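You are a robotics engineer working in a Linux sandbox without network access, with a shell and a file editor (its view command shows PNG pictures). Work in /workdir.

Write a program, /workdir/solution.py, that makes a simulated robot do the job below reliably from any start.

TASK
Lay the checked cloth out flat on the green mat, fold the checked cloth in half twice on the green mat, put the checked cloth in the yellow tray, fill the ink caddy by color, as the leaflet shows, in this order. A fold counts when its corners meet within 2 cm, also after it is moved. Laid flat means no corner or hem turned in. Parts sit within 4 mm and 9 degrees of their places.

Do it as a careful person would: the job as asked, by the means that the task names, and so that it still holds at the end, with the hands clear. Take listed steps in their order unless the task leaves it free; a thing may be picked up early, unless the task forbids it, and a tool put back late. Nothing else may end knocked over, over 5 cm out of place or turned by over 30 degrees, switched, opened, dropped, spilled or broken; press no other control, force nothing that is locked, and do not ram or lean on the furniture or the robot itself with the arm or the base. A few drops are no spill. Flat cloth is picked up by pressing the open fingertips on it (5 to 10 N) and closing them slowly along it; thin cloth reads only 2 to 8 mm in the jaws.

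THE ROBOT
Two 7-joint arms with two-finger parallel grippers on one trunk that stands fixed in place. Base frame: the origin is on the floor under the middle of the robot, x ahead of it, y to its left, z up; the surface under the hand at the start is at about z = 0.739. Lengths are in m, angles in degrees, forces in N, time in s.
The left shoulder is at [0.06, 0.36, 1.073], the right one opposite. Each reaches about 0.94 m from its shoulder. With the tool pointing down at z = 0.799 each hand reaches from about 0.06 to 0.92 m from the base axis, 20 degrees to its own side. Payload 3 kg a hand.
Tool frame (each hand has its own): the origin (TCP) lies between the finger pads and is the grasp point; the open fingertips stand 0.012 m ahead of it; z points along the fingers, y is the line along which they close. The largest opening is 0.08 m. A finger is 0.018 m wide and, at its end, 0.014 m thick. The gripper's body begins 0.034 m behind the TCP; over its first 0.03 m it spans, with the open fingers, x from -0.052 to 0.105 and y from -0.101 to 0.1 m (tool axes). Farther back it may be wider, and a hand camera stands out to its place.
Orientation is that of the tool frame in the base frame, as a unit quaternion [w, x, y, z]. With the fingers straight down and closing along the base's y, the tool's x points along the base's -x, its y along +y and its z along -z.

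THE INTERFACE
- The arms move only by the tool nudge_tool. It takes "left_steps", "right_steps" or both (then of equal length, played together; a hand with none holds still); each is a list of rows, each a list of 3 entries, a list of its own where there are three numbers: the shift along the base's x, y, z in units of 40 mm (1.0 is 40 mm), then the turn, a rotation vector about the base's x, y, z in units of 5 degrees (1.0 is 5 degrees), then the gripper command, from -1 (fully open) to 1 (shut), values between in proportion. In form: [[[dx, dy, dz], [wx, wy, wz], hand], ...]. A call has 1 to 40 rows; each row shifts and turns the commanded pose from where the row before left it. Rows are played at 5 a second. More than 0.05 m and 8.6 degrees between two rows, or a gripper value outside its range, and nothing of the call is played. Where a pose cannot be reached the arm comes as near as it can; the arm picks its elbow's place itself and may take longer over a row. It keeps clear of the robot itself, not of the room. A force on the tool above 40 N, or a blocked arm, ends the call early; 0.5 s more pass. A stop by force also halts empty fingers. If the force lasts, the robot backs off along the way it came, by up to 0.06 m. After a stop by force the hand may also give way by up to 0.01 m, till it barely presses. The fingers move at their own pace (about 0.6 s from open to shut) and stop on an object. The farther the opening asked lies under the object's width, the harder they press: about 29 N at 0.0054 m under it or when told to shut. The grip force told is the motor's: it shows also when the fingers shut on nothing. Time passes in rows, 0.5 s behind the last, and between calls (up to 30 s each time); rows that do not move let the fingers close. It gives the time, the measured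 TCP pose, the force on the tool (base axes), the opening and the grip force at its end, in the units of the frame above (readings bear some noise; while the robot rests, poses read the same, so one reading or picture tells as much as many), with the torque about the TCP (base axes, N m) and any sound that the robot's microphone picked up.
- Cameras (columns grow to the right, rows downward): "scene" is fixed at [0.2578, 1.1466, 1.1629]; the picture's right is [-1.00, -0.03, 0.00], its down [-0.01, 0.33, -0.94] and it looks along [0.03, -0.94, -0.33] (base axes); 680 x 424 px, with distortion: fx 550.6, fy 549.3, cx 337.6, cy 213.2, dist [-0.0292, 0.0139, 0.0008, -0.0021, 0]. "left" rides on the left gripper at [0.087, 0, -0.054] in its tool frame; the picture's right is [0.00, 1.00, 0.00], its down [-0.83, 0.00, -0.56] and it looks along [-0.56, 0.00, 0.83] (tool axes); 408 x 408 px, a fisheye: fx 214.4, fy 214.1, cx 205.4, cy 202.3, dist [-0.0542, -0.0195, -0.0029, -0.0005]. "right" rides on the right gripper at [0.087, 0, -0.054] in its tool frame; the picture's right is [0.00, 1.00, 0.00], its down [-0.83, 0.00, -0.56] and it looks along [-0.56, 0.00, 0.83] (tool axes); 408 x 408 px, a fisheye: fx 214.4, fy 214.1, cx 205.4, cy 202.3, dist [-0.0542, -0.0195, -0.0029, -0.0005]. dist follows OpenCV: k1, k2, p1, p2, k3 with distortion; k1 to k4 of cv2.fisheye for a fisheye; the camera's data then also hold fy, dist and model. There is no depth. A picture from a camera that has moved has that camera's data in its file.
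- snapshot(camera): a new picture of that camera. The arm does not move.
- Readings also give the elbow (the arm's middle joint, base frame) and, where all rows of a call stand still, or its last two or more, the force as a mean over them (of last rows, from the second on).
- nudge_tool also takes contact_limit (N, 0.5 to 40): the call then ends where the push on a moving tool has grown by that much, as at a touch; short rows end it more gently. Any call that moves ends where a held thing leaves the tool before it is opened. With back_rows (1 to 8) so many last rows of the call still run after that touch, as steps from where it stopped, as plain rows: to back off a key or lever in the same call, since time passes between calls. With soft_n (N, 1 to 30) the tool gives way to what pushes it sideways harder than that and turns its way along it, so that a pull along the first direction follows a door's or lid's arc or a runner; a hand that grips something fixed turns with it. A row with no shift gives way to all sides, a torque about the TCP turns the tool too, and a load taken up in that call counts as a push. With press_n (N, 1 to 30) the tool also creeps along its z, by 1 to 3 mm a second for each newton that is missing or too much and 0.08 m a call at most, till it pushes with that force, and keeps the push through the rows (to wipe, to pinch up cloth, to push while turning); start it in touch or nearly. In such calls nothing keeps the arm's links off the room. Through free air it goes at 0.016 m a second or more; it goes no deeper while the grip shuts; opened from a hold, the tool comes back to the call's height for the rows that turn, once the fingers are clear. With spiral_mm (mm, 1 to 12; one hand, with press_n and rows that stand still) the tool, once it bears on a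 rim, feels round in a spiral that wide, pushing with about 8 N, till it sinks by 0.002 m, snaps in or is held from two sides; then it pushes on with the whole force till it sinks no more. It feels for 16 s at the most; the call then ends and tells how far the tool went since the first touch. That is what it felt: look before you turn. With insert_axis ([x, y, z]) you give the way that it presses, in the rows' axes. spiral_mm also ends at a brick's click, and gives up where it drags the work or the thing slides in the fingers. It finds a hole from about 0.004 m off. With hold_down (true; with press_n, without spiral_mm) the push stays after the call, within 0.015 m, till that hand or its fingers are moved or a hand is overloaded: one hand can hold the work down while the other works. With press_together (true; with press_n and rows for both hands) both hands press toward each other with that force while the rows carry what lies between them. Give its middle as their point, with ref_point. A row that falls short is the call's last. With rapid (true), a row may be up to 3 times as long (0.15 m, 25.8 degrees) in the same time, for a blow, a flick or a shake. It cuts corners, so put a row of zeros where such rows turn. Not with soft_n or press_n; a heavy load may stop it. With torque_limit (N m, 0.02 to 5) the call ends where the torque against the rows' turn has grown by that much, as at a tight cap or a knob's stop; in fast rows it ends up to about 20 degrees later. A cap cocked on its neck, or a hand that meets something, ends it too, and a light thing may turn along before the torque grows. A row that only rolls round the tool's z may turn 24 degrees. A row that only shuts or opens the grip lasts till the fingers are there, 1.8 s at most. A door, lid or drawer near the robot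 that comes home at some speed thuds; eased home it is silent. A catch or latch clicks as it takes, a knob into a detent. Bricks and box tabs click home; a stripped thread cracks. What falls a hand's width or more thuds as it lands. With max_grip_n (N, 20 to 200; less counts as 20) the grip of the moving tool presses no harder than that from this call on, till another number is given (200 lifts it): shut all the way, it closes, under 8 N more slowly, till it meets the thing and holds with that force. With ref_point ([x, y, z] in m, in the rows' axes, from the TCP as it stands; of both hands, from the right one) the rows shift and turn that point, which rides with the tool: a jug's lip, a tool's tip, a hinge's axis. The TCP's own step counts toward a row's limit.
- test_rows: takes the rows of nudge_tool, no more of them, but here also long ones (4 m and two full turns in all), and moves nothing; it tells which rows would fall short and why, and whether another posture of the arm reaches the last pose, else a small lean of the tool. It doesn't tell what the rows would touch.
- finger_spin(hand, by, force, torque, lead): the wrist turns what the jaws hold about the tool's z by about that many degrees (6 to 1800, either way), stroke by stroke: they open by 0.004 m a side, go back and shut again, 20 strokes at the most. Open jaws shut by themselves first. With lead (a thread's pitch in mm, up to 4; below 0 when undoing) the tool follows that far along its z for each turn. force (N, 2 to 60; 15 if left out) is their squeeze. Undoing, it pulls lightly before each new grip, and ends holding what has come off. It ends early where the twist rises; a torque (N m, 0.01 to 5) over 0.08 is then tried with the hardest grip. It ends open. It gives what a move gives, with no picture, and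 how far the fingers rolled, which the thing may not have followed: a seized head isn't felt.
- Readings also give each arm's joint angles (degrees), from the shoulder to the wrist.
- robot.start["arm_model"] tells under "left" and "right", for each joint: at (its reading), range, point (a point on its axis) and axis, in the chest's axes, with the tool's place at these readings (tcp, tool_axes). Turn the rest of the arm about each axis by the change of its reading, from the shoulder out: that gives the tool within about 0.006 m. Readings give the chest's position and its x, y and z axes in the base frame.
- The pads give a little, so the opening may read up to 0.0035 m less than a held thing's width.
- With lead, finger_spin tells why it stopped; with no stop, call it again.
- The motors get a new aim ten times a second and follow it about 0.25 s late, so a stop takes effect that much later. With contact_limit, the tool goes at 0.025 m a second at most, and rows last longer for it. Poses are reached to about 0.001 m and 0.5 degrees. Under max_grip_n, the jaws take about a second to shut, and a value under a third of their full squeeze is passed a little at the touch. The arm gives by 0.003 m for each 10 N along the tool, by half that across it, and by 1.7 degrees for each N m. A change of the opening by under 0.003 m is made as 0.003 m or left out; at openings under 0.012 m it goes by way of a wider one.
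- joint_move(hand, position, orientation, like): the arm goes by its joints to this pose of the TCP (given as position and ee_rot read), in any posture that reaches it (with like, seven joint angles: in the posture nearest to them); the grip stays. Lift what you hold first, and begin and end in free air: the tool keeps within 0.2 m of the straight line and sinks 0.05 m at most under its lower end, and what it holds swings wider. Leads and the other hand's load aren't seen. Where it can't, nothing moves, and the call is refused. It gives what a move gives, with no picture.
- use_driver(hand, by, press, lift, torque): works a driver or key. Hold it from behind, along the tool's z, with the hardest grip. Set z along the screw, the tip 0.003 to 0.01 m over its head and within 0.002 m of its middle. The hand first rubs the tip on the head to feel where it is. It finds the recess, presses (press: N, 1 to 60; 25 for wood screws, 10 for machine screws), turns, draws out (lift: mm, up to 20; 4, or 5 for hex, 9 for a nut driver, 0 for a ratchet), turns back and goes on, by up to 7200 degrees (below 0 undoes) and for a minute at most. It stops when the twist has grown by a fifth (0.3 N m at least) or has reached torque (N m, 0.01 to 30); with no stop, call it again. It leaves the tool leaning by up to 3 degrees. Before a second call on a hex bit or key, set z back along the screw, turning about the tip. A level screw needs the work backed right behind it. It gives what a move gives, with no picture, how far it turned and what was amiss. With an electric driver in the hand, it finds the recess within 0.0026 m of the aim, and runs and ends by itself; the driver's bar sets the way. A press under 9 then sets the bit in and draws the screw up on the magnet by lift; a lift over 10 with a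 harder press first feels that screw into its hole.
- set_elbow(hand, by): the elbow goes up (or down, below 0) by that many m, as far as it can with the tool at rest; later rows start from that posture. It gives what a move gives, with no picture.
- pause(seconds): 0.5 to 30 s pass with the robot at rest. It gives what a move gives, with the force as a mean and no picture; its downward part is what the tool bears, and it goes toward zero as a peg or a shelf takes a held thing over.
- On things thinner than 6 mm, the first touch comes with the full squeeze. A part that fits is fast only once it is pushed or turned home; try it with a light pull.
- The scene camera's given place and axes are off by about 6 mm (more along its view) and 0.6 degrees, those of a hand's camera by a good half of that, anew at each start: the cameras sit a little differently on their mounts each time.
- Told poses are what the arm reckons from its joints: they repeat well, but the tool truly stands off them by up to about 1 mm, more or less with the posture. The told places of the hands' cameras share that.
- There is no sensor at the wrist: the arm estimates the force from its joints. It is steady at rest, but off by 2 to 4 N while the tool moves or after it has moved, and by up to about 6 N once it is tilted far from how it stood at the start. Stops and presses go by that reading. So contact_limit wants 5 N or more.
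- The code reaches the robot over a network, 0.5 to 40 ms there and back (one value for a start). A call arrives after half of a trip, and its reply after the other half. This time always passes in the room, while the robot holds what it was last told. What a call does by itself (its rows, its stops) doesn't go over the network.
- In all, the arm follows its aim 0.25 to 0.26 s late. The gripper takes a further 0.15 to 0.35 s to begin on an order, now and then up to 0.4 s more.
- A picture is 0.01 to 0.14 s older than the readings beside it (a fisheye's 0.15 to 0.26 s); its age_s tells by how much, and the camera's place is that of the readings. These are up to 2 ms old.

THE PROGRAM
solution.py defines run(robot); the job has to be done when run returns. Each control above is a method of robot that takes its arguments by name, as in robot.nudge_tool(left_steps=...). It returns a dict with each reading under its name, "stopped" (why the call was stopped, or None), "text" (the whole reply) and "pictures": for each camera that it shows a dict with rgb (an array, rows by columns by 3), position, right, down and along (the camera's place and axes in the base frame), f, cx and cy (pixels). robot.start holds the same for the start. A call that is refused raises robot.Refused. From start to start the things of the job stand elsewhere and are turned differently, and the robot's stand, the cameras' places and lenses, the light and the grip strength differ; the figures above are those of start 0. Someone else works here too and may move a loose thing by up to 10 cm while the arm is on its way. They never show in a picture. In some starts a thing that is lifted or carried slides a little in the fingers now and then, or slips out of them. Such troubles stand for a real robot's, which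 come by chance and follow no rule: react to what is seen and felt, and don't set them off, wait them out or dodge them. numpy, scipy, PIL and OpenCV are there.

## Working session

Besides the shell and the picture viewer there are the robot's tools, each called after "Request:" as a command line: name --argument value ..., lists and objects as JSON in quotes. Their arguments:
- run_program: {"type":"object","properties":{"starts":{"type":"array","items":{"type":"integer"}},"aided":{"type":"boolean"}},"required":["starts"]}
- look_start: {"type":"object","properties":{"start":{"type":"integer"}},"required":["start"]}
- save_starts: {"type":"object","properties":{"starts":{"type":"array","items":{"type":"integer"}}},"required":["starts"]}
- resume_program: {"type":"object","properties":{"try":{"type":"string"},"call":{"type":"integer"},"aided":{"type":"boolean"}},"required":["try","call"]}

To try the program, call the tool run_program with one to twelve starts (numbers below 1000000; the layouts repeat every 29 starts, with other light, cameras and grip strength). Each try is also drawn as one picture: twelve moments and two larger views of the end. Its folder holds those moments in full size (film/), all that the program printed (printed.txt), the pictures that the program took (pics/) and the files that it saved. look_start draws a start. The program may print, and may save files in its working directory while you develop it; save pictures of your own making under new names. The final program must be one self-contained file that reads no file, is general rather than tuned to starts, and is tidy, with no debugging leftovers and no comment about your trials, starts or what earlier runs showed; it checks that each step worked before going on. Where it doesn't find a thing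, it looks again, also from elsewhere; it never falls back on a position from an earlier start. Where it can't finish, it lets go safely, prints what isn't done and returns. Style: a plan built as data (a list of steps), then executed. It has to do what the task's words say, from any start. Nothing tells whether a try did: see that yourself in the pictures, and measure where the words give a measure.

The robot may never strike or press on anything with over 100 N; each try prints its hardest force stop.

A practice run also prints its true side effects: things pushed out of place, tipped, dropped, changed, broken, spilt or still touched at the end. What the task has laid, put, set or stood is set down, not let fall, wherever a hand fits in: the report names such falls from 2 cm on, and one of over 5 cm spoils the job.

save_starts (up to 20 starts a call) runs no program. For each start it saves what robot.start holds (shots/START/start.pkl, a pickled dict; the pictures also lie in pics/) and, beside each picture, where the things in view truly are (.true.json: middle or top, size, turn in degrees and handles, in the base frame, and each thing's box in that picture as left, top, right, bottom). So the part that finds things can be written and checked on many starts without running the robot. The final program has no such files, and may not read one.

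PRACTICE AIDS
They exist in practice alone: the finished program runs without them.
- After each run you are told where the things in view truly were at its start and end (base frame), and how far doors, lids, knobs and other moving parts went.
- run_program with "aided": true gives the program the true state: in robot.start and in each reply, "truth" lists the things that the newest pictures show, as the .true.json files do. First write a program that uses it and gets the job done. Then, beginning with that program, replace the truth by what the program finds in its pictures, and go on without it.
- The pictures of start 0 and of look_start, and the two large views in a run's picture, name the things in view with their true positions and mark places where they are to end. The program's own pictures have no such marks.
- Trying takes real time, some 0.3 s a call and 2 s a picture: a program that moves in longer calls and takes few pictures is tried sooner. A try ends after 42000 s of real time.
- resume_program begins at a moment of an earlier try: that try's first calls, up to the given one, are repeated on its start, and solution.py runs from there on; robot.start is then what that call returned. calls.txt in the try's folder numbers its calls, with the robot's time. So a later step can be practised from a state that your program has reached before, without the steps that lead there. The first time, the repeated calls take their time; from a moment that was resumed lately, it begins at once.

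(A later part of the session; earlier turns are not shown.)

```bash
cd /workdir && cat src/60_cloth.py
```

```text
# ---------------------------------------------------------------- handling the cloth

PLEAT_WIDTH = 0.044
OVERHANG = 0.02
CORNER_OVERHANG = 0.027
HEM = np.array([0.036, 0.002])
RELEASE_HEIGHT = 0.027
TRAY_WAY = np.array([(-0.056, 0.012), (-0.04, 0.055), (0.005, 0.12), (0.085, 0.165)])
DIPS = ((30, 0.028), (25, 0.026), (22, 0.023), (19, 0.02), (17, 0.017), (14, 0.013))


@dataclass
class Hold:
    """How a hand takes an end of the folded cloth: turned by yaw and leant against that end's frame."""
    hand: str
    yaw: float
    lean: float

    def pose(self, frame, along, z, tilt, opening=0.0):
        """The fingers swung ahead by tilt, with the lower one's tip at a point of the frame's first axis."""
        ahead, r = at(frame.axes[0], 0), facing(frame.yaw + self.yaw, self.lean)
        swing = turn(np.cross(ahead, UP), tilt)
        offset = ahead * np.sign(tilt) * opening / 2 - r.apply(UP) * FINGERTIP
        return Pose(at(frame.world([along, 0.0]), z) + swing.apply(offset), swing * r)


class Fingers:
    """What the fingers do to cloth: pinch, pat, slide and let go."""
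    HOVER = 0.028

    def __init__(self, table):
        self.table, self.arms = table, table.arms

    def hover(self, poses, opening, clearance=0.09):
        self.table.travel({hand: pose.raised(self.HOVER) for hand, pose in poses.items()}, opening, clearance)

    def land(self, poses):
        for hand in poses:
            self.arms.swing_elbow_out(hand)
        self.arms.move({hand: pose.raised(0.009) for hand, pose in poses.items()}, 0.05)
        for hand, pose in poses.items():
            if not self.arms.touch_down(hand, pose.raised(-0.012)):
                raise Trouble("the fingers met no surface")

    def pinch(self, poses, width):
        """Presses the open fingers on the cloth and closes them along it."""
        self.land(poses)
        for _ in range(4):
            openings = np.linspace(width, 0.0, int(width / 0.0039) + 2).repeat(2)
            if not self.arms.play({hand: [(Pose(self.arms.pose(hand).p, pose.r), opening) for opening in openings]
                                   for hand, pose in poses.items()}, press_n=8):
                break
            width = max(self.arms.opening(hand) for hand in poses)
        self.arms.move({hand: self.arms.pose(hand).raised(0.01) for hand in poses}, 0.05, opening=0.0)

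    def holding(self, hands, layers=1):
        return all(self.arms.opening(hand) >= 0.8 * layers * CLOTH_THICKNESS for hand in hands)

    def carry(self, paths):
        """Takes the held cloth along a list of poses for each hand."""
        while self.arms.play({hand: [(pose, 0.0) for pose in path] for hand, path in paths.items()}):
            hand, path = next(iter(paths.items()))
            reached = int(np.argmin([self.arms.pose(hand).gap(pose)[0] for pose in path]))
            if not self.holding(paths) or reached == len(path) - 1:
                break
            paths = {hand: path[reached + 1:] for hand, path in paths.items()}
        if not self.holding(paths):
            raise Trouble("the cloth slipped from the fingers")

    def draw(self, goals, speed=0.1):
        self.arms.move(goals, speed, within=0.008)
        if not self.holding(goals):
            raise Trouble("the cloth slipped from the fingers")

    def unpleat(self, hands, ahead):
        """Lets go with the fingers pressed down, so that the front one draws the pleat out ahead."""
        poses = {hand: self.arms.pose(hand) for hand in hands}
        self.land({hand: on_tips(pose.tip, self.table.mat_z, pose.r) for hand, pose in poses.items()})
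        self.arms.play({hand: [(self.arms.pose(hand).shifted(at(ahead, 0) * 0.55 * opening), opening)
                               for opening in np.arange(0.012, 0.06, 0.005)] for hand in hands}, press_n=3)
        self.arms.lift(hands, self.HOVER)

    def let_go(self, hands, ahead):
        """Opens the fingers a little, towards the side that the held fold is to fall on."""
        self.arms.play({hand: [(self.arms.pose(hand).shifted(at(ahead, 0) * (opening / 2 - 0.004)), opening)
                               for opening in (0.012, 0.018, 0.024, 0.03)] for hand in hands})
        self.arms.lift(hands, 0.05)

    def pat(self, spots, yaw, layers, opening=0.02, floor=None):
        """Presses the cloth flat at each of the spots."""
        floor = self.table.mat_z if floor is None else floor
        hand, rs = self.table.stance(spots, [yaw])
        self.table.make_room(hand, min(spots, key=lambda xy: SIDE[hand] * xy[1]))
        poses = [on_tips(xy, floor + layers * CLOTH_THICKNESS - 0.001, r) for xy, r in zip(spots, rs)]
        self.hover({hand: poses[0]}, opening)
        track = []
        for last, pose in zip(poses[:1] + poses, poses):
            shares = np.linspace(0, 1, int(np.ceil(np.max(np.divide(last.gap(pose), [0.04, 7])))) + 1)[1:]
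            track += [last.towards(pose, share).raised(self.HOVER) for share in shares]
            track += [pose.raised(height) for height in (0.024, 0.014, 0.005, 0.0, 0.0, 0.0, 0.016, self.HOVER)]
        self.arms.play({hand: [(pose, opening) for pose in track]})

    def slide(self, ways, opening):
        """Presses the fingertips on the cloth at the first of their poses, and slides it along through the others."""
        starts = {hand: way[0] for hand, way in ways.items()}
        self.hover(starts, opening)
        self.land(starts)
        for leg in range(1, max(map(len, ways.values()))):
            distance, angle = np.max([way[leg - 1].gap(way[leg]) for way in ways.values()], 0)
            shares = np.r_[0, np.linspace(0, 1, int(max(distance / 0.012, angle / 3, 3)) + 1)]
            sunk = {hand: self.arms.pose(hand).p[2] - way[leg - 1].p[2] for hand, way in ways.items()}
            if self.arms.play({hand: [(way[leg - 1].towards(way[leg], share).raised(sunk[hand]), opening) for share in shares]
                               for hand, way in ways.items()}, press_n=5):
                break
        self.arms.lift(ways, self.HOVER)

    def turn_about(self, start, goal, yaws):
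        """Slides folded cloth from one frame to another, with the open fingers pressed on its middle."""
        table, swing = self.table, wrap(goal.yaw - start.yaw)

        def way(hand, yaw):
            r = table.leaning(hand, [start.centre], yaw - swing)
            return [on_tips(start.centre, table.mat_z, r), on_tips(goal.centre, table.mat_z, turn(UP, swing) * r)]

        def ease(option):
            hand, poses = option
            roll = self.arms.twist(hand, poses[1]) - self.arms.twist(hand, poses[0])
            return min(self.arms.reserve(hand, *poses), 0.1) - poses[0].r.apply(UP)[2] - (abs(roll - swing) > 180)

        hand, poses = max(((hand, way(hand, goal.yaw + yaw)) for yaw, hand in product(yaws, HANDS)), key=ease)
        table.make_room(hand, min(start.centre, goal.centre, key=lambda xy: SIDE[hand] * xy[1]))
        self.slide({hand: poses}, 0.07)

    def take_overhang(self, hold, end, depth, layers):
        """Reaches under the end that stands out over the table's edge, turns it up and takes it that deep by its faces."""
        table, arms, hand = self.table, self.arms, hold.hand
        edge = table.edge - table.mat.local(end.centre)[0]
        table.make_room(hand, end.centre)
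        table.travel({hand: hold.pose(end, -0.006, table.z + 0.05, 20, FULL_OPENING)}, FULL_OPENING)
        for tilt, dip in DIPS:
            way = [hold.pose(end, along, table.z + height, tilt, FULL_OPENING) for along, height in (
                (-0.006, 0.02), (-0.006, -dip), (min(dip * np.tan(np.radians(tilt)) - 0.002, edge - 0.004), -dip),
                (edge - 0.004, 0.002), (depth, 0.012))]
            if arms.can_reach(hand, [pose.raised(-0.005) for pose in way]):
                break
        for pose in way:
            arms.move({hand: pose}, 0.05)
        arms.play({hand: [(hold.pose(end, depth, table.z + 0.012, tilt, opening), opening)
                          for opening in np.r_[np.linspace(0.07, 0, 8), 0, 0, 0]]})
        if not self.holding([hand], layers):
            raise Trouble("the fingers did not catch all layers of the cloth")

    def release(self):
        """Lays down on the mat whatever cloth the fingers hold, and lifts them clear."""
        table, arms, mat = self.table, self.arms, self.table.mat
        shut = [hand for hand in HANDS if not arms.asked_opening[hand]]
        held = {hand: arms.pose(hand) for hand in shut if self.holding([hand])}
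        if held:
            middle = np.mean([pose.p[:2] for pose in held.values()], 0)
            shift = at(mat.world(np.clip(mat.local(middle), [-0.2, -0.1], [0.1, 0.1])) - middle, 0)
            arms.glide({hand: pose.shifted(shift) for hand, pose in held.items()}, 0.1)
            arms.glide({hand: pose.shifted(shift).raised(min(table.mat_z + 0.03 - pose.p[2], 0)) for hand, pose in held.items()}, 0.06)
        if shut:
            arms.set_opening(shut, FULL_OPENING)
        for hand in HANDS:
            if arms.pose(hand).p[2] < table.z + 0.1:
                arms.lift([hand], 0.1)


class Cloth:
    """The steps of the job that concern the cloth."""
    HOME = np.array([0.0, 0.03])
    TRAY_SPOTS = ((0.15, 0.34), (0.05, 0.42), (0.22, 0.48), (0.1, 0.2))

    def __init__(self, table):
        self.table, self.arms, self.fingers = table, table.arms, Fingers(table)
        self.folded = self.tray = None

    def look(self, spots, height=0.22, thickness=0.002, hand=None):
        hand = hand or self.table.nearer_hand(np.mean(spots, 0))
        return Sight(self.table, [self.table.look_at(hand, xy, height, self.table.mat.yaw) for xy in spots], thickness)

    def look_at_mat(self):
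        return self.look(self.table.mat.world(self.HOME + [[-0.05, 0.0], [0.06, 0.0]]), 0.27)

    def lies_on_mat(self, sight, size, slack):
        """Whether the cloth lies on the mat as a full rectangle of about that size."""
        return (np.abs(np.sort(sight.rect.size) - size).max() < slack and sight.corner_gaps().max() < slack + 0.005
                and self.table.mat.inset(sight.outline).min() > 0)

    def is_flat(self):
        return self.lies_on_mat(self.look_at_mat(), CLOTH_SIDE, 0.01)

    def is_halved(self):
        return self.lies_on_mat(self.look_at_folded(), [CLOTH_SIDE / 2, CLOTH_SIDE - 0.005], 0.01)

    def is_quartered(self):
        return self.lies_on_mat(self.look_at_folded(), CLOTH_SIDE / 2, 0.014)

    def is_stowed(self):
        self.find_tray()
        sight = self.look([self.tray.centre], 0.22, 0.008)
        return self.tray.inset(sight.outline).min() > -0.01 and sight.rect.size.max() < CLOTH_SIDE / 2 + 0.03

    def look_at_folded(self):
        """Finds the folded cloth anew. Its frame runs along the first fold and has that on its left."""
        spots = [[-0.1, 0.0], [0.1, 0.0]] if self.folded.size[0] > 0.2 else [[0.0, 0.0]]
        sight = self.look(self.folded.world(spots), 0.22, 0.005)
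        self.folded = sight.rect.seen_along(self.folded.yaw)
        return sight

    def lift_over_step(self, sight):
        """Lifts the spread cloth's leading edge from the table over the mat's edge, where sliding fingers would catch."""
        table, mat, fingers = self.table, self.table.mat, self.fingers
        corner, tray = sight.corners()[3], tray_in(table, sight.pictures[0])
        spots = corner + np.array(list(product((-0.038, -0.06, -0.08), (0.012, 0.018, 0.024, 0.03)))) @ sight.rect.axes
        usable = (mat.inset(spots) < -0.014) & (tray.inset(spots) < -0.04 if tray else True)
        spot = spots[usable.argmax()]
        goal = spot - mat.axes[1] * (0.03 - mat.inset(spot))
        hand, (r, _) = table.stance([spot, goal], [sight.rect.yaw + 90])
        table.make_room(hand, spot)
        fingers.hover({hand: on_tips(spot, table.z, r)}, PLEAT_WIDTH)
        fingers.pinch({hand: on_tips(spot, table.z, r)}, PLEAT_WIDTH)
        for xy in (spot, goal):
            fingers.draw({hand: on_tips(xy, table.mat_z + 0.018, r)}, 0.03)
        fingers.unpleat([hand], sight.rect.axes[0])

    def draw_onto_mat(self, sight):
        """Slides the spread cloth by its leading corner past the tray and onto the mat, as far as one hand reaches."""
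        table, mat = self.table, self.table.mat
        inward = np.array([-0.016, 0.007])
        start = mat.local(sight.corners()[3] + inward @ sight.rect.axes)
        goal = self.HOME + inward + np.array([0.5, -0.5]) * CLOTH_SIDE - [0.06, 0.0]
        bend = np.array([min(start[0], goal[0] - 0.05), min(start[1], goal[1] + 0.03)])
        spots = mat.world([*np.linspace(start, bend, 4), goal])
        for count in range(len(spots), 1, -1):
            hand, rs = table.stance(spots[:count], [mat.yaw + 90])
            if all(r.apply(UP)[2] < -0.98 for r in rs):
                break
        table.make_room(hand, min(spots[:count], key=lambda xy: SIDE[hand] * xy[1]))
        self.fingers.slide({hand: [on_tips(xy, table.mat_z, r) for xy, r in zip(spots, rs)]}, 0.012)
        return count == len(spots)

    def square_up(self, sight):
        """Draws the spread cloth to its place on the mat by its two far corners."""
        table, mat = self.table, self.table.mat
        starts, goals = {}, {}
        for hand, corner in zip(HANDS, sight.corners()[[0, 3]]):
            inward = np.array([-0.025, -0.03 * SIDE[hand]])
            start = corner + inward @ sight.rect.axes
            goal = mat.world(self.HOME + inward + np.array([1, SIDE[hand]]) * CLOTH_SIDE / 2)
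            _, (r, _) = table.stance([goal, start], [mat.yaw - SIDE[hand] * yaw for yaw in (35, 60, 90)], [hand])
            starts[hand], goals[hand] = on_tips(start, table.mat_z, r), on_tips(goal, table.mat_z, r)
        table.travel({hand: pose.shifted([0, 0.05 * SIDE[hand], 0.12]) for hand, pose in starts.items()})
        self.fingers.slide({hand: [starts[hand], goals[hand]] for hand in HANDS}, 0.012)

    def lay_flat(self):
        mat = self.table.mat
        sight = self.look([mat.world([-0.02, 0.34])], 0.3)
        if mat.inset(sight.corners()[3]) < 0.012:
            self.lift_over_step(sight)
            sight = self.look([mat.world([-0.02, 0.28])], 0.3)
        if not self.draw_onto_mat(sight):
            self.draw_onto_mat(self.look([mat.world([-0.02, 0.15])], 0.3))
        self.square_up(self.look_at_mat())

    def fold_once(self):
        """Lifts the cloth by its middle line, so that the halves hang together, and lays it down trailing."""
        table, fingers, mat = self.table, self.fingers, self.table.mat
        piece = self.look_at_mat().rect
        lane = Rect(mat.world(self.HOME + [np.clip(0.565 - mat.centre[0], -0.015, 0.065), 0.0]), MAT_SIZE, mat.yaw)
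        self.folded = Rect(lane.world([-0.03, 0.0]), np.array([1.0, 0.5]) * CLOTH_SIDE, lane.yaw + 90)
        aside = {hand: 0.086 * SIDE[hand] for hand in HANDS}
        upright = {hand: table.leaning(hand, lane.world([[x, aside[hand]] for x in (-0.1, 0.1)]),
                                       lane.yaw - 90 * SIDE[hand], 10.0) for hand in HANDS}

        def pose(hand, frame, along, height):
            return on_tips(frame.world([along, aside[hand]]), table.mat_z + height,
                           turn(UP, frame.yaw - lane.yaw) * upright[hand])

        table.travel({hand: pose(hand, piece, 0, 0.13).shifted([0, 0.06 * SIDE[hand], 0]) for hand in HANDS}, PLEAT_WIDTH)
        grips = {hand: pose(hand, piece, Sight(table, [self.arms.picture(hand)]).halfway(piece, aside[hand]), 0)
                 for hand in HANDS}
        fingers.hover(grips, PLEAT_WIDTH)
        fingers.pinch(grips, PLEAT_WIDTH)
        fingers.draw({hand: pose(hand, piece, 0.02, 0.08) for hand in HANDS})
        fingers.draw({hand: pose(hand, lane, 0.11, 0.16) for hand in HANDS})
        fingers.carry({hand: [pose(hand, lane, along, np.interp(along, [-0.08, 0.04, 0.12], [0.008, 0.115, 0.138]))
                              for along in np.linspace(0.1, -0.1, 23)] for hand in HANDS})
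        fingers.let_go(HANDS, -lane.axes[0])
        fingers.pat(lane.world([[-0.108, y] for y in np.linspace(0.12, -0.12, 4)]), lane.yaw, 2)

    def choose_hold(self, goals):
        """The easiest way to take an end at the table's edge: the hold, the lane to take it in and the tilt at its goals.

        Goals gives, for a hold and the end's frame, the poses to be reached under each tilt, the best tilt first.
        """
        table, options = self.table, []
        for hand, yaw, lean, lane in product(HANDS, (90, -90), (0, -12), np.linspace(-0.09, 0.09, 7)):
            hold, end = Hold(hand, yaw, lean), table.mat.shifted([table.edge - OVERHANG, lane])
            takes = [hold.pose(end, 0.0, table.z + height, 30, FULL_OPENING) for height in (-0.03, 0.1)]
            for rank, (tilt, poses) in enumerate(goals(hold, end).items()):
                reserve = self.arms.reserve(hand, *takes, *poses)
                strain = (200 * max(0.015 - reserve, 0) - 3 * min(reserve, 0.04) + 0.5 * rank - 0.04 * lean
                          + 2 * abs(lane) + abs(self.arms.twist(hand, takes[0])) / 2000
                          + (yaw > 0 and lane < -0.06))
                options.append((strain, hold, lane, tilt))
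        return min(options, key=lambda option: option[0])[1:]

    def over_edge(self, sight, end, overhang, lane, yaws):
        """Slides the cloth so that a frame on its end stands out over the table's edge; gives that frame as it then is."""
        table = self.table
        outline, middle = end.local(sight.outline), end.local(sight.middle)
        goal = table.mat.shifted([table.edge - overhang, lane])
        for _ in range(3):
            self.fingers.turn_about(end.shifted(middle), goal.shifted(middle), yaws)
            sight = self.look([goal.world(middle + [0.02, 0.0])], 0.24, 0.004)
            end = sight.follow(goal.shifted(middle), goal.world(outline[outline[:, 0] > 0.05])).shifted(-middle)
            if abs(goal.local(end.centre)[0]) < 0.005 and abs(wrap(end.yaw - goal.yaw)) < 5:
                return end
        raise Trouble("the cloth does not slide to the table's edge")

    def fold_again(self):
        """Turns the strip's right end to the table's edge, takes it there and lays it on the other end."""
        table, fingers, aside = self.table, self.fingers, -0.005
        z = table.mat_z + RELEASE_HEIGHT
        hold, lane, tilt = self.choose_hold(lambda hold, end: {
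            tilt: [hold.pose(end, CLOTH_SIDE + 0.02, z, tilt, 0.04)] for tilt in (-34, -26, -18, -10, -2)})
        sight = self.look_at_folded()
        hind, length = sight.extent(self.folded, aside)[0], np.ptp(sight.extent(self.folded, -0.055))
        end = self.over_edge(sight, self.folded.shifted([hind, aside]), OVERHANG, lane, (90, -90))
        fingers.take_overhang(hold, end, OVERHANG + 0.001, 2)
        hand, goal = hold.hand, end.shifted([length, 0.0] - HEM)
        start, laid = self.arms.pose(hand), hold.pose(goal, 0.0, z, tilt)
        fingers.carry({hand: [start.towards(laid, share).raised(0.09 * np.sin(np.pi * share))
                              for share in np.sin(np.linspace(0.1, np.pi / 2, 28)) ** 2]})
        self.arms.play({hand: [(hold.pose(goal, opening, z, tilt, opening), opening)
                               for opening in np.linspace(0.012, 0.06, 11).repeat(2)]})
        self.arms.lift([hand], 0.05)
        self.folded = Rect(end.world([0.75 * CLOTH_SIDE, -aside]), np.full(2, CLOTH_SIDE / 2), end.yaw)

    def find_tray(self):
        """Looks for the tray where it was last or is likely to be, and then once more from right above it."""
        table = self.table
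        for spot in ([self.tray.centre] if self.tray else []) + list(table.mat.world(self.TRAY_SPOTS)):
            hand = table.nearer_hand(spot)
            tray = tray_in(table, table.look_at(hand, spot, 0.24 if self.tray else 0.3, table.mat.yaw))
            if tray and (not self.tray or np.linalg.norm(tray.centre - spot) > 0.02):
                tray = tray_in(table, table.look_at(hand, tray.centre, 0.22, table.mat.yaw))
            if tray:
                self.tray = tray.seen_along(table.mat.yaw)
                return
        raise Trouble("the tray is not to be seen")

    def into_tray(self, hold):
        """The way along the tray's diagonal on which the hanging packet comes to lie in it."""
        diagonal = Rect(self.tray.centre, self.tray.size, self.tray.yaw + 45)
        return [hold.pose(diagonal, along, self.table.z + TRAY_FLOOR + np.interp(along, *TRAY_WAY.T),
                          np.interp(along, [-0.06, -0.02], [20, 40]))
                for along in np.linspace(TRAY_WAY[-1, 0], TRAY_WAY[0, 0], 18)]

    def stow(self):
        """Turns the packet's loose corners to the table's edge, takes them there and lays the packet trailing into the tray."""
        table, fingers, arms = self.table, self.fingers, self.arms
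        floor = table.z + TRAY_FLOOR
        self.find_tray()
        hold, lane, tilt = self.choose_hold(lambda hold, end: {20: self.into_tray(hold)[::17]})
        sight = self.look_at_folded()
        corner = Rect(self.folded.corners()[3], self.folded.size, self.folded.yaw + 135)
        end = self.over_edge(sight, corner, CORNER_OVERHANG, lane, (90, -90, 0, 180))
        fingers.take_overhang(hold, end, CORNER_OVERHANG + 0.006, 4)
        hand = hold.hand
        for along, height in ((0.03, 0.07), (0.06, 0.14), (0.13, 0.22)):
            fingers.draw({hand: hold.pose(end, along, floor + height, 40)})
        for _ in range(3):
            fingers.draw({hand: self.into_tray(hold)[0].raised(0.06)})
            tray = tray_in(table, arms.picture(hand))
            if not tray or np.linalg.norm(tray.centre - self.tray.centre) < 0.015:
                break
            self.tray = tray.seen_along(self.tray.yaw)
        fingers.draw({hand: self.into_tray(hold)[0]})
        fingers.carry({hand: self.into_tray(hold)})
        diagonal = Rect(self.tray.centre, self.tray.size, self.tray.yaw + 45)
        arms.play({hand: [(hold.pose(diagonal, TRAY_WAY[0, 0] - 0.7 * opening, floor + 0.012 + 0.3 * opening, tilt, opening), opening)
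                          for opening in np.linspace(0.012, 0.036, 6)]})
        arms.lift([hand], 0.05)
```

```bash
cd /workdir && cat src/70_parts.py
```

```text
# ---------------------------------------------------------------- seeing the caddy and its parts

COLOURS = ("pink", "yellow", "blue")
WHITE, WOOD, GREEN, DARK, OWN, AIR = range(3, 9)
USUAL_PAINTS = np.array([[200, 125, 150], [180, 150, 30], [40, 60, 130], [160, 160, 160], [135, 100, 68],
                         [55, 110, 75]], np.float32)
CADDY_SIZE = np.array([0.158, 0.17])
CADDY_HEIGHT = 0.022
POCKET_DEPTH = 0.009
COLUMNS = (0.054, 0.0, -0.054)
BAR_ROWS = (0.0305, -0.0225)
BAR_SIZE = np.array([0.008, 0.032])
FINE, COARSE = 0.0005, 0.0012


class Kind:
    """A part's shape about its middle. The profile runs from the foot up: height, half width, paint up to there."""

    def __init__(self, name, row, grip, profile, square=False):
        self.name, self.row, self.square = name, row, square
        levels, self.halves, paints = np.array(profile).T
        self.height, self.width = levels[-1], 2 * self.halves.max()
        self.levels, self.grip, self.paints = levels - self.height / 2, grip - self.height / 2, paints.astype(int)
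        around = heading(np.arange(0, 360, 22.5)).T
        around /= self.half_width(around)[:, None]
        self.surface = np.concatenate([at(around * self.width_at(level) / 2, level)
                                       for level in np.linspace(self.levels[0], self.levels[-1], 8)])
        self.radius = np.linalg.norm(self.surface, axis=1).max()

    def width_at(self, level):
        return 2 * np.interp(level, self.levels, self.halves, 0, 0)

    def half_width(self, local):
        x, y = local[..., 0], local[..., 1]
        return np.maximum(np.abs(x), np.abs(y)) if self.square else np.hypot(x, y)

    def contains(self, local):
        return self.half_width(local) < self.width_at(local[..., 2]) / 2

    def paint_at(self, local):
        paints = self.paints[np.clip(np.searchsorted(self.levels, local[..., 2]), 0, len(self.levels) - 1)]
        if self.square:
            paints[(local[..., 2] > 0) & (np.abs(np.hypot(local[..., 0], local[..., 1]) - 0.0068) < 0.002)] = WHITE
        return np.where(self.contains(local), paints, AIR)

    def rest_height(self, r):
        return -r.apply(self.surface)[:, 2].min()

    def standing(self):
        return [turn(UP, yaw) for yaw in range(0, 90 if self.square else 1, 15)]

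    def fallen(self):
        tilts = {90: 360, 180: 90} if self.square else {62: 360, 92: 360}
        return [turn(UP, yaw) * turn([0, 1, 0], tilt) for tilt, period in tilts.items() for yaw in range(0, period, 20)]


REFILL = Kind("refill", row=0.054, grip=0.029, profile=[
    (0, 0.011, OWN), (0.011, 0.011, OWN), (0.026, 0.011, WHITE), (0.0335, 0.011, OWN), (0.039, 0.007, OWN),
    (0.0495, 0.007, WHITE), (0.060, 0.0025, WHITE)])
DAUBER = Kind("dauber", row=0.004, grip=0.038, profile=[
    (0, 0.014, OWN), (0.0065, 0.014, OWN), (0.0115, 0.014, WOOD), (0.019, 0.0085, WOOD), (0.0335, 0.011, OWN),
    (0.045, 0.011, OWN), (0.052, 0.006, OWN)])
CUBE = Kind("cube", row=-0.051, grip=0.0245, square=True, profile=[
    (0, 0.016, DARK), (0.007, 0.0165, DARK), (0.018, 0.0165, OWN), (0.021, 0.015, OWN)])
KINDS = (REFILL, DAUBER, CUBE)


@dataclass(eq=False)
class Part:
    """The pose is that of the part's middle; None while its place is unknown."""
    kind: Kind
    colour: int
    pose: Pose = None

    @property
    def name(self):
        return f"{COLOURS[self.colour]} {self.kind.name}"

    @property
    def pocket(self):
        return np.array([self.kind.row, COLUMNS[self.colour]])

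    @property
    def axis(self):
        return self.pose.r.apply(UP)

    @property
    def tilt(self):
        return np.degrees(np.arccos(np.clip(self.axis[2], -1, 1)))

    @property
    def upright(self):
        return self.tilt < 8

    def surface(self):
        return self.pose.p + self.pose.r.apply(self.kind.surface)


def chroma(rgb):
    """A colour's hue as a direction and its strength as a length."""
    red, green, blue = np.moveaxis(rgb, -1, 0)
    return np.stack([1.5 * (red - green), blue - green], -1) / (rgb.max(-1, keepdims=True) + 8)


def edge_field(image, faint):
    """Each pixel's edge as a vector at twice its angle, which comes near length 1 well above the faint slope."""
    down, right = np.gradient(image.astype(np.float32), axis=(0, 1))
    doubled = np.stack([(down ** 2 - right ** 2).sum(-1), 2 * (down * right).sum(-1)], -1)
    return doubled / ((down ** 2 + right ** 2).sum(-1, keepdims=True) + np.float32(faint ** 2))


def caddy_paints(local):
    """The paints of the empty caddy's top, at points in its own axes."""
    paints = np.where((np.abs(local) < CADDY_SIZE / 2).all(-1), WOOD, WHITE)
    for colour, column in enumerate(COLUMNS):
        for row in BAR_ROWS:
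            paints[(np.abs(local - [row, column]) < BAR_SIZE / 2).all(-1)] = colour
        for kind in KINDS:
            paints[kind.half_width(local - [kind.row, column]) < kind.width / 2 + 0.001] = colour
    return paints


@cache
def caddy_edges(swing):
    """The edges of the caddy's top when it is turned by swing: the crosswise ones and the lengthwise ones."""
    paints = caddy_paints(Grid(Rect(np.zeros(2), CADDY_SIZE + 0.008, -swing), FINE).xy)
    lines = edge_field(cv2.GaussianBlur((paints == WOOD) * 1.0, (0, 0), 1.5)[..., None], 0.6)
    return lines * (lines[..., :1] > 0), lines * (lines[..., :1] < 0)


def rough_caddy(table, picture):
    """The caddy's place from its pattern, and the colours that the paints have in this light; None if it isn't seen."""
    grid = Grid(Rect(picture.eye[:2], np.full(2, 0.6), table.mat.yaw), 0.003)
    rgb, seen = picture.colours(at(grid.xy, table.z + CADDY_HEIGHT))
    shades = chroma(without_cast(rgb, seen))
    shades[~seen] = 0
    best, caddy = 0.55, None
    for yaw in table.mat.yaw + np.arange(-180, 180, 3):
        patch = Grid(Rect(np.zeros(2), np.full(2, 0.201), table.mat.yaw - yaw), grid.cell)
        match = cv2.matchTemplate(shades, chroma(USUAL_PAINTS)[caddy_paints(patch.xy)], cv2.TM_CCOEFF_NORMED)
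        if match.max() > best:
            corner = np.array(np.unravel_index(match.argmax(), match.shape))
            best, caddy = match.max(), Rect(grid.world(corner + (patch.shape[0] - 1) / 2), CADDY_SIZE, yaw)
    if caddy is None:
        return None
    paints = caddy_paints(caddy.local(grid.xy))
    near = seen & (caddy.inset(grid.xy) > -0.03) & (table.mat.inset(grid.xy) < -0.005)
    samples = [rgb[grid.grown(near & (paints == paint), -0.003)] for paint in range(GREEN)]
    if min(map(len, samples)) < 20:
        return None
    palette = np.array([np.median(sample, 0) for sample in samples])
    return caddy, np.vstack([palette, USUAL_PAINTS[GREEN] * palette[WHITE] / USUAL_PAINTS[WHITE]])


class View:
    """A picture read as paints: for each pixel, how much it looks like each of them or like its surroundings."""

    def __init__(self, picture, palette):
        self.picture = picture
        balance = palette[WHITE].mean() / palette[WHITE]
        rgb = cv2.GaussianBlur(picture.rgb, (0, 0), 0.7) * balance
        self.tones = np.log(rgb + 20)
        shades, pure = chroma(rgb), chroma(palette * balance)[:, None, None]
        strength = np.clip((shades * pure).sum(-1) / ((pure ** 2).sum(-1) + 1e-6), 0.75, 1.4)
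        surroundings = chroma(cv2.medianBlur(picture.rgb.astype(np.uint8), 141) * balance)
        distances = ((shades - np.concatenate([strength[..., None] * pure, surroundings[None]])) ** 2).sum(-1)
        dark = np.clip(2.5 - 12 * rgb.max(-1) / np.percentile(rgb[picture.clear > 0], 85), 0, 1)
        *looks, self.plain = np.exp((distances.min(0) - distances) / 0.025) * (1 - dark)
        self.looks = np.array([*looks, dark], np.float32)
        self.free = self.gains = None

    def expect(self, paints, others=()):
        """Sets what each paint would explain beyond the expected ones, leaving out what other parts cover."""
        free = np.ones(self.plain.shape, np.uint8)
        for part in others:
            cv2.fillConvexPoly(free, cv2.convexHull(np.round(self.picture.pixels(part.surface())).astype(np.int32)), 0)
        self.free = cv2.erode(free, None, iterations=2) * self.picture.clear
        expected = np.take_along_axis(self.looks, np.broadcast_to(paints, free.shape)[None], 0)[0]
        self.gains = (self.looks - np.maximum(expected, self.plain)) * self.free
        self.gains[WHITE] = 0
        return self

    def expect_bare(self, table, caddy, others=()):
        pixels = np.stack(np.indices(self.plain.shape)[::-1], -1)
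        paints = caddy_paints(caddy.local(self.picture.on_level(pixels, table.z + CADDY_HEIGHT)))
        ground = self.picture.on_level(pixels, table.z)
        paints[(paints == WHITE) & (caddy.inset(ground) > 0)] = WOOD
        paints[(paints == WHITE) & (table.mat.inset(ground) > 0)] = GREEN
        return self.expect(paints, others)

    def read(self, image, points):
        return cv2.remap(image.astype(np.float32), self.picture.pixels(points).astype(np.float32), None, cv2.INTER_LINEAR)

    def blots(self, colour, z):
        """The spots of the level z where this colour shows and is not expected."""
        found = ndimage.binary_opening(self.gains[colour] > 0.4)
        count, _, stats, middles = cv2.connectedComponentsWithStats(found.astype(np.uint8))
        spots = self.picture.on_level(middles[1:][stats[1:, cv2.CC_STAT_AREA] > 40], z)
        return spots[np.linalg.norm(spots - self.picture.eye, axis=1) < 1.45 * (self.picture.eye[2] - z), :2]

    def fit_caddy(self, caddy, z):
        """The caddy's place near the given one, and the share of its lengthwise or crosswise edges, if less, that show."""
        grid = Grid(Rect(caddy.centre, CADDY_SIZE + 0.022, caddy.yaw), FINE)
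        free = self.read(self.free, at(grid.xy, z))
        edges = edge_field(self.read(self.tones, at(grid.xy, z)), 0.08) * free[..., None]
        fits = []
        for swing in np.arange(-3, 3.1, 0.5):
            shares = np.array([cv2.matchTemplate(edges, lines, cv2.TM_CCORR)
                               / (cv2.matchTemplate(free, np.linalg.norm(lines, axis=-1), cv2.TM_CCORR) + 25)
                               for lines in caddy_edges(swing)])
            both = shares.mean(0)
            peak = ndimage.center_of_mass(np.exp((both - both.max()) / 0.02))
            moved = Rect(caddy.world((peak - (np.array(both.shape) - 1) / 2) * FINE), CADDY_SIZE, caddy.yaw + swing)
            fits.append((both.max(), moved, shares.min(0).flat[both.argmax()]))
        return max(fits, key=lambda fit: fit[0])[1:]


class Window:
    """A small square of a view about a point, in which a part's drawing is tried at many places at once."""

    def __init__(self, view, centre, half, cell):
        self.eye, self.centre, self.cell = view.picture.eye, centre, cell
        self.along = unit(centre - self.eye)
        across = unit(np.cross(self.along, view.picture.axes[:, 1]))
        self.axes = np.array([across, np.cross(self.along, across)])
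        points = self.points(half)
        self.free = view.read(view.free, points)
        self.gains = [view.read(gain, points) for gain in view.gains]
        self.blur = max(0.7, np.linalg.norm(centre - self.eye) / view.picture.focal[0] / cell)
        self.edges = edge_field(view.read(view.tones, points), 0.05 / self.blur) * self.free[..., None]

    def points(self, half):
        steps = np.arange(-round(half / self.cell), round(half / self.cell) + 1) * self.cell
        return self.centre + np.stack(np.meshgrid(steps, steps, indexing="ij"), -1) @ self.axes

    def drawing(self, kind, r):
        """The paints that the part would show at the window's centre."""
        points = self.points(kind.radius + 0.003)
        rays = (points - self.eye) / np.linalg.norm(self.centre - self.eye) @ r.as_matrix()
        points = (points - self.centre) @ r.as_matrix()
        depths = np.full(points.shape[:2] + (1,), kind.radius)
        for depth in np.arange(kind.radius, -kind.radius, -self.cell):
            depths[kind.contains(points + depth * rays)] = depth
        return kind.paint_at(points + depths * rays)

    def evidence(self, part, r, middles):
        """For each place of the part's middle: painted area borne out and in view, outline borne out and in view."""
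        paints = self.drawing(part.kind, r)
        masks = {paint: (paints == paint).astype(np.float32) for paint in (OWN, WOOD, DARK, WHITE, AIR)}
        lines = edge_field(cv2.GaussianBlur(np.dstack(list(masks.values())), (0, 0), self.blur), 1 / self.blur)

        def tried(image, pattern):
            return cv2.matchTemplate(image, pattern, cv2.TM_CCORR) * self.cell ** 2

        painted = sum(tried(self.gains[part.colour if paint == OWN else paint], masks[paint]) for paint in (OWN, WOOD, DARK))
        totals = [painted, tried(self.free, masks[OWN] + masks[WOOD] + masks[DARK]),
                  tried(self.edges, lines), tried(self.free, np.linalg.norm(lines, axis=-1))]
        rays = middles - self.eye
        shifts = rays * ((self.centre - self.eye) @ self.along / (rays @ self.along))[:, None] @ self.axes.T
        index = shifts / self.cell + (len(painted) - 1) / 2
        return np.array([ndimage.map_coordinates(total, index.T, order=1, mode="nearest") for total in totals])


@dataclass
class Match:
    """How well a pose explains the pictures: the shares of the part's paint and of its outline that they bear out."""
    pose: Pose
    paint: float
    outline: float

    @property
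    def score(self):
        return 0.3 * self.paint + self.outline


def best_match(views, part, turns, xy, floor, reach, cell):
    """The best of the part's poses that rest on the floor within reach of xy, turned in one of the given ways."""
    spots = Grid(Rect(xy, np.full(2, 2 * reach), 0.0), 0.7 * cell).xy.reshape(-1, 2)
    centre = at(xy, floor + part.kind.rest_height(turns[0]))
    windows = [Window(view, centre, part.kind.radius + 1.5 * reach + 0.008, cell) for view in views]
    windows = [window for window in windows if window.free.mean() > 0.1] or windows[:1]
    matches = []
    for r in turns:
        middles = at(spots, floor + part.kind.rest_height(r))
        area, shown, outline, drawn = sum(window.evidence(part, r, middles) for window in windows)
        tries = Match(None, area / (shown + 5e-5), outline / (drawn + 5e-6))
        k = tries.score.argmax()
        matches.append(Match(Pose(middles[k], r), tries.paint[k], tries.outline[k]))
    return max(matches, key=lambda match: match.score)


def refined(views, part, match, floor, cell):
    """The match improved by small turns of the part."""
    for step in (8.0, 4.0, 2.0):
        r = match.pose.r
        swings = [turn(UP, 0)]
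        if part.kind.square or r.apply(UP)[2] < 0.99:
            swings += [turn(UP, step), turn(UP, -step)]
        if not part.kind.square and r.apply(UP)[2] < 0.99:
            swings += [turn(np.cross(UP, r.apply(UP)), angle) for angle in (step, -step)]
        if len(swings) > 1 or step == 2.0:
            match = best_match(views, part, [swing * r for swing in swings], match.pose.p[:2], floor, 0.004, cell)
    return match
```

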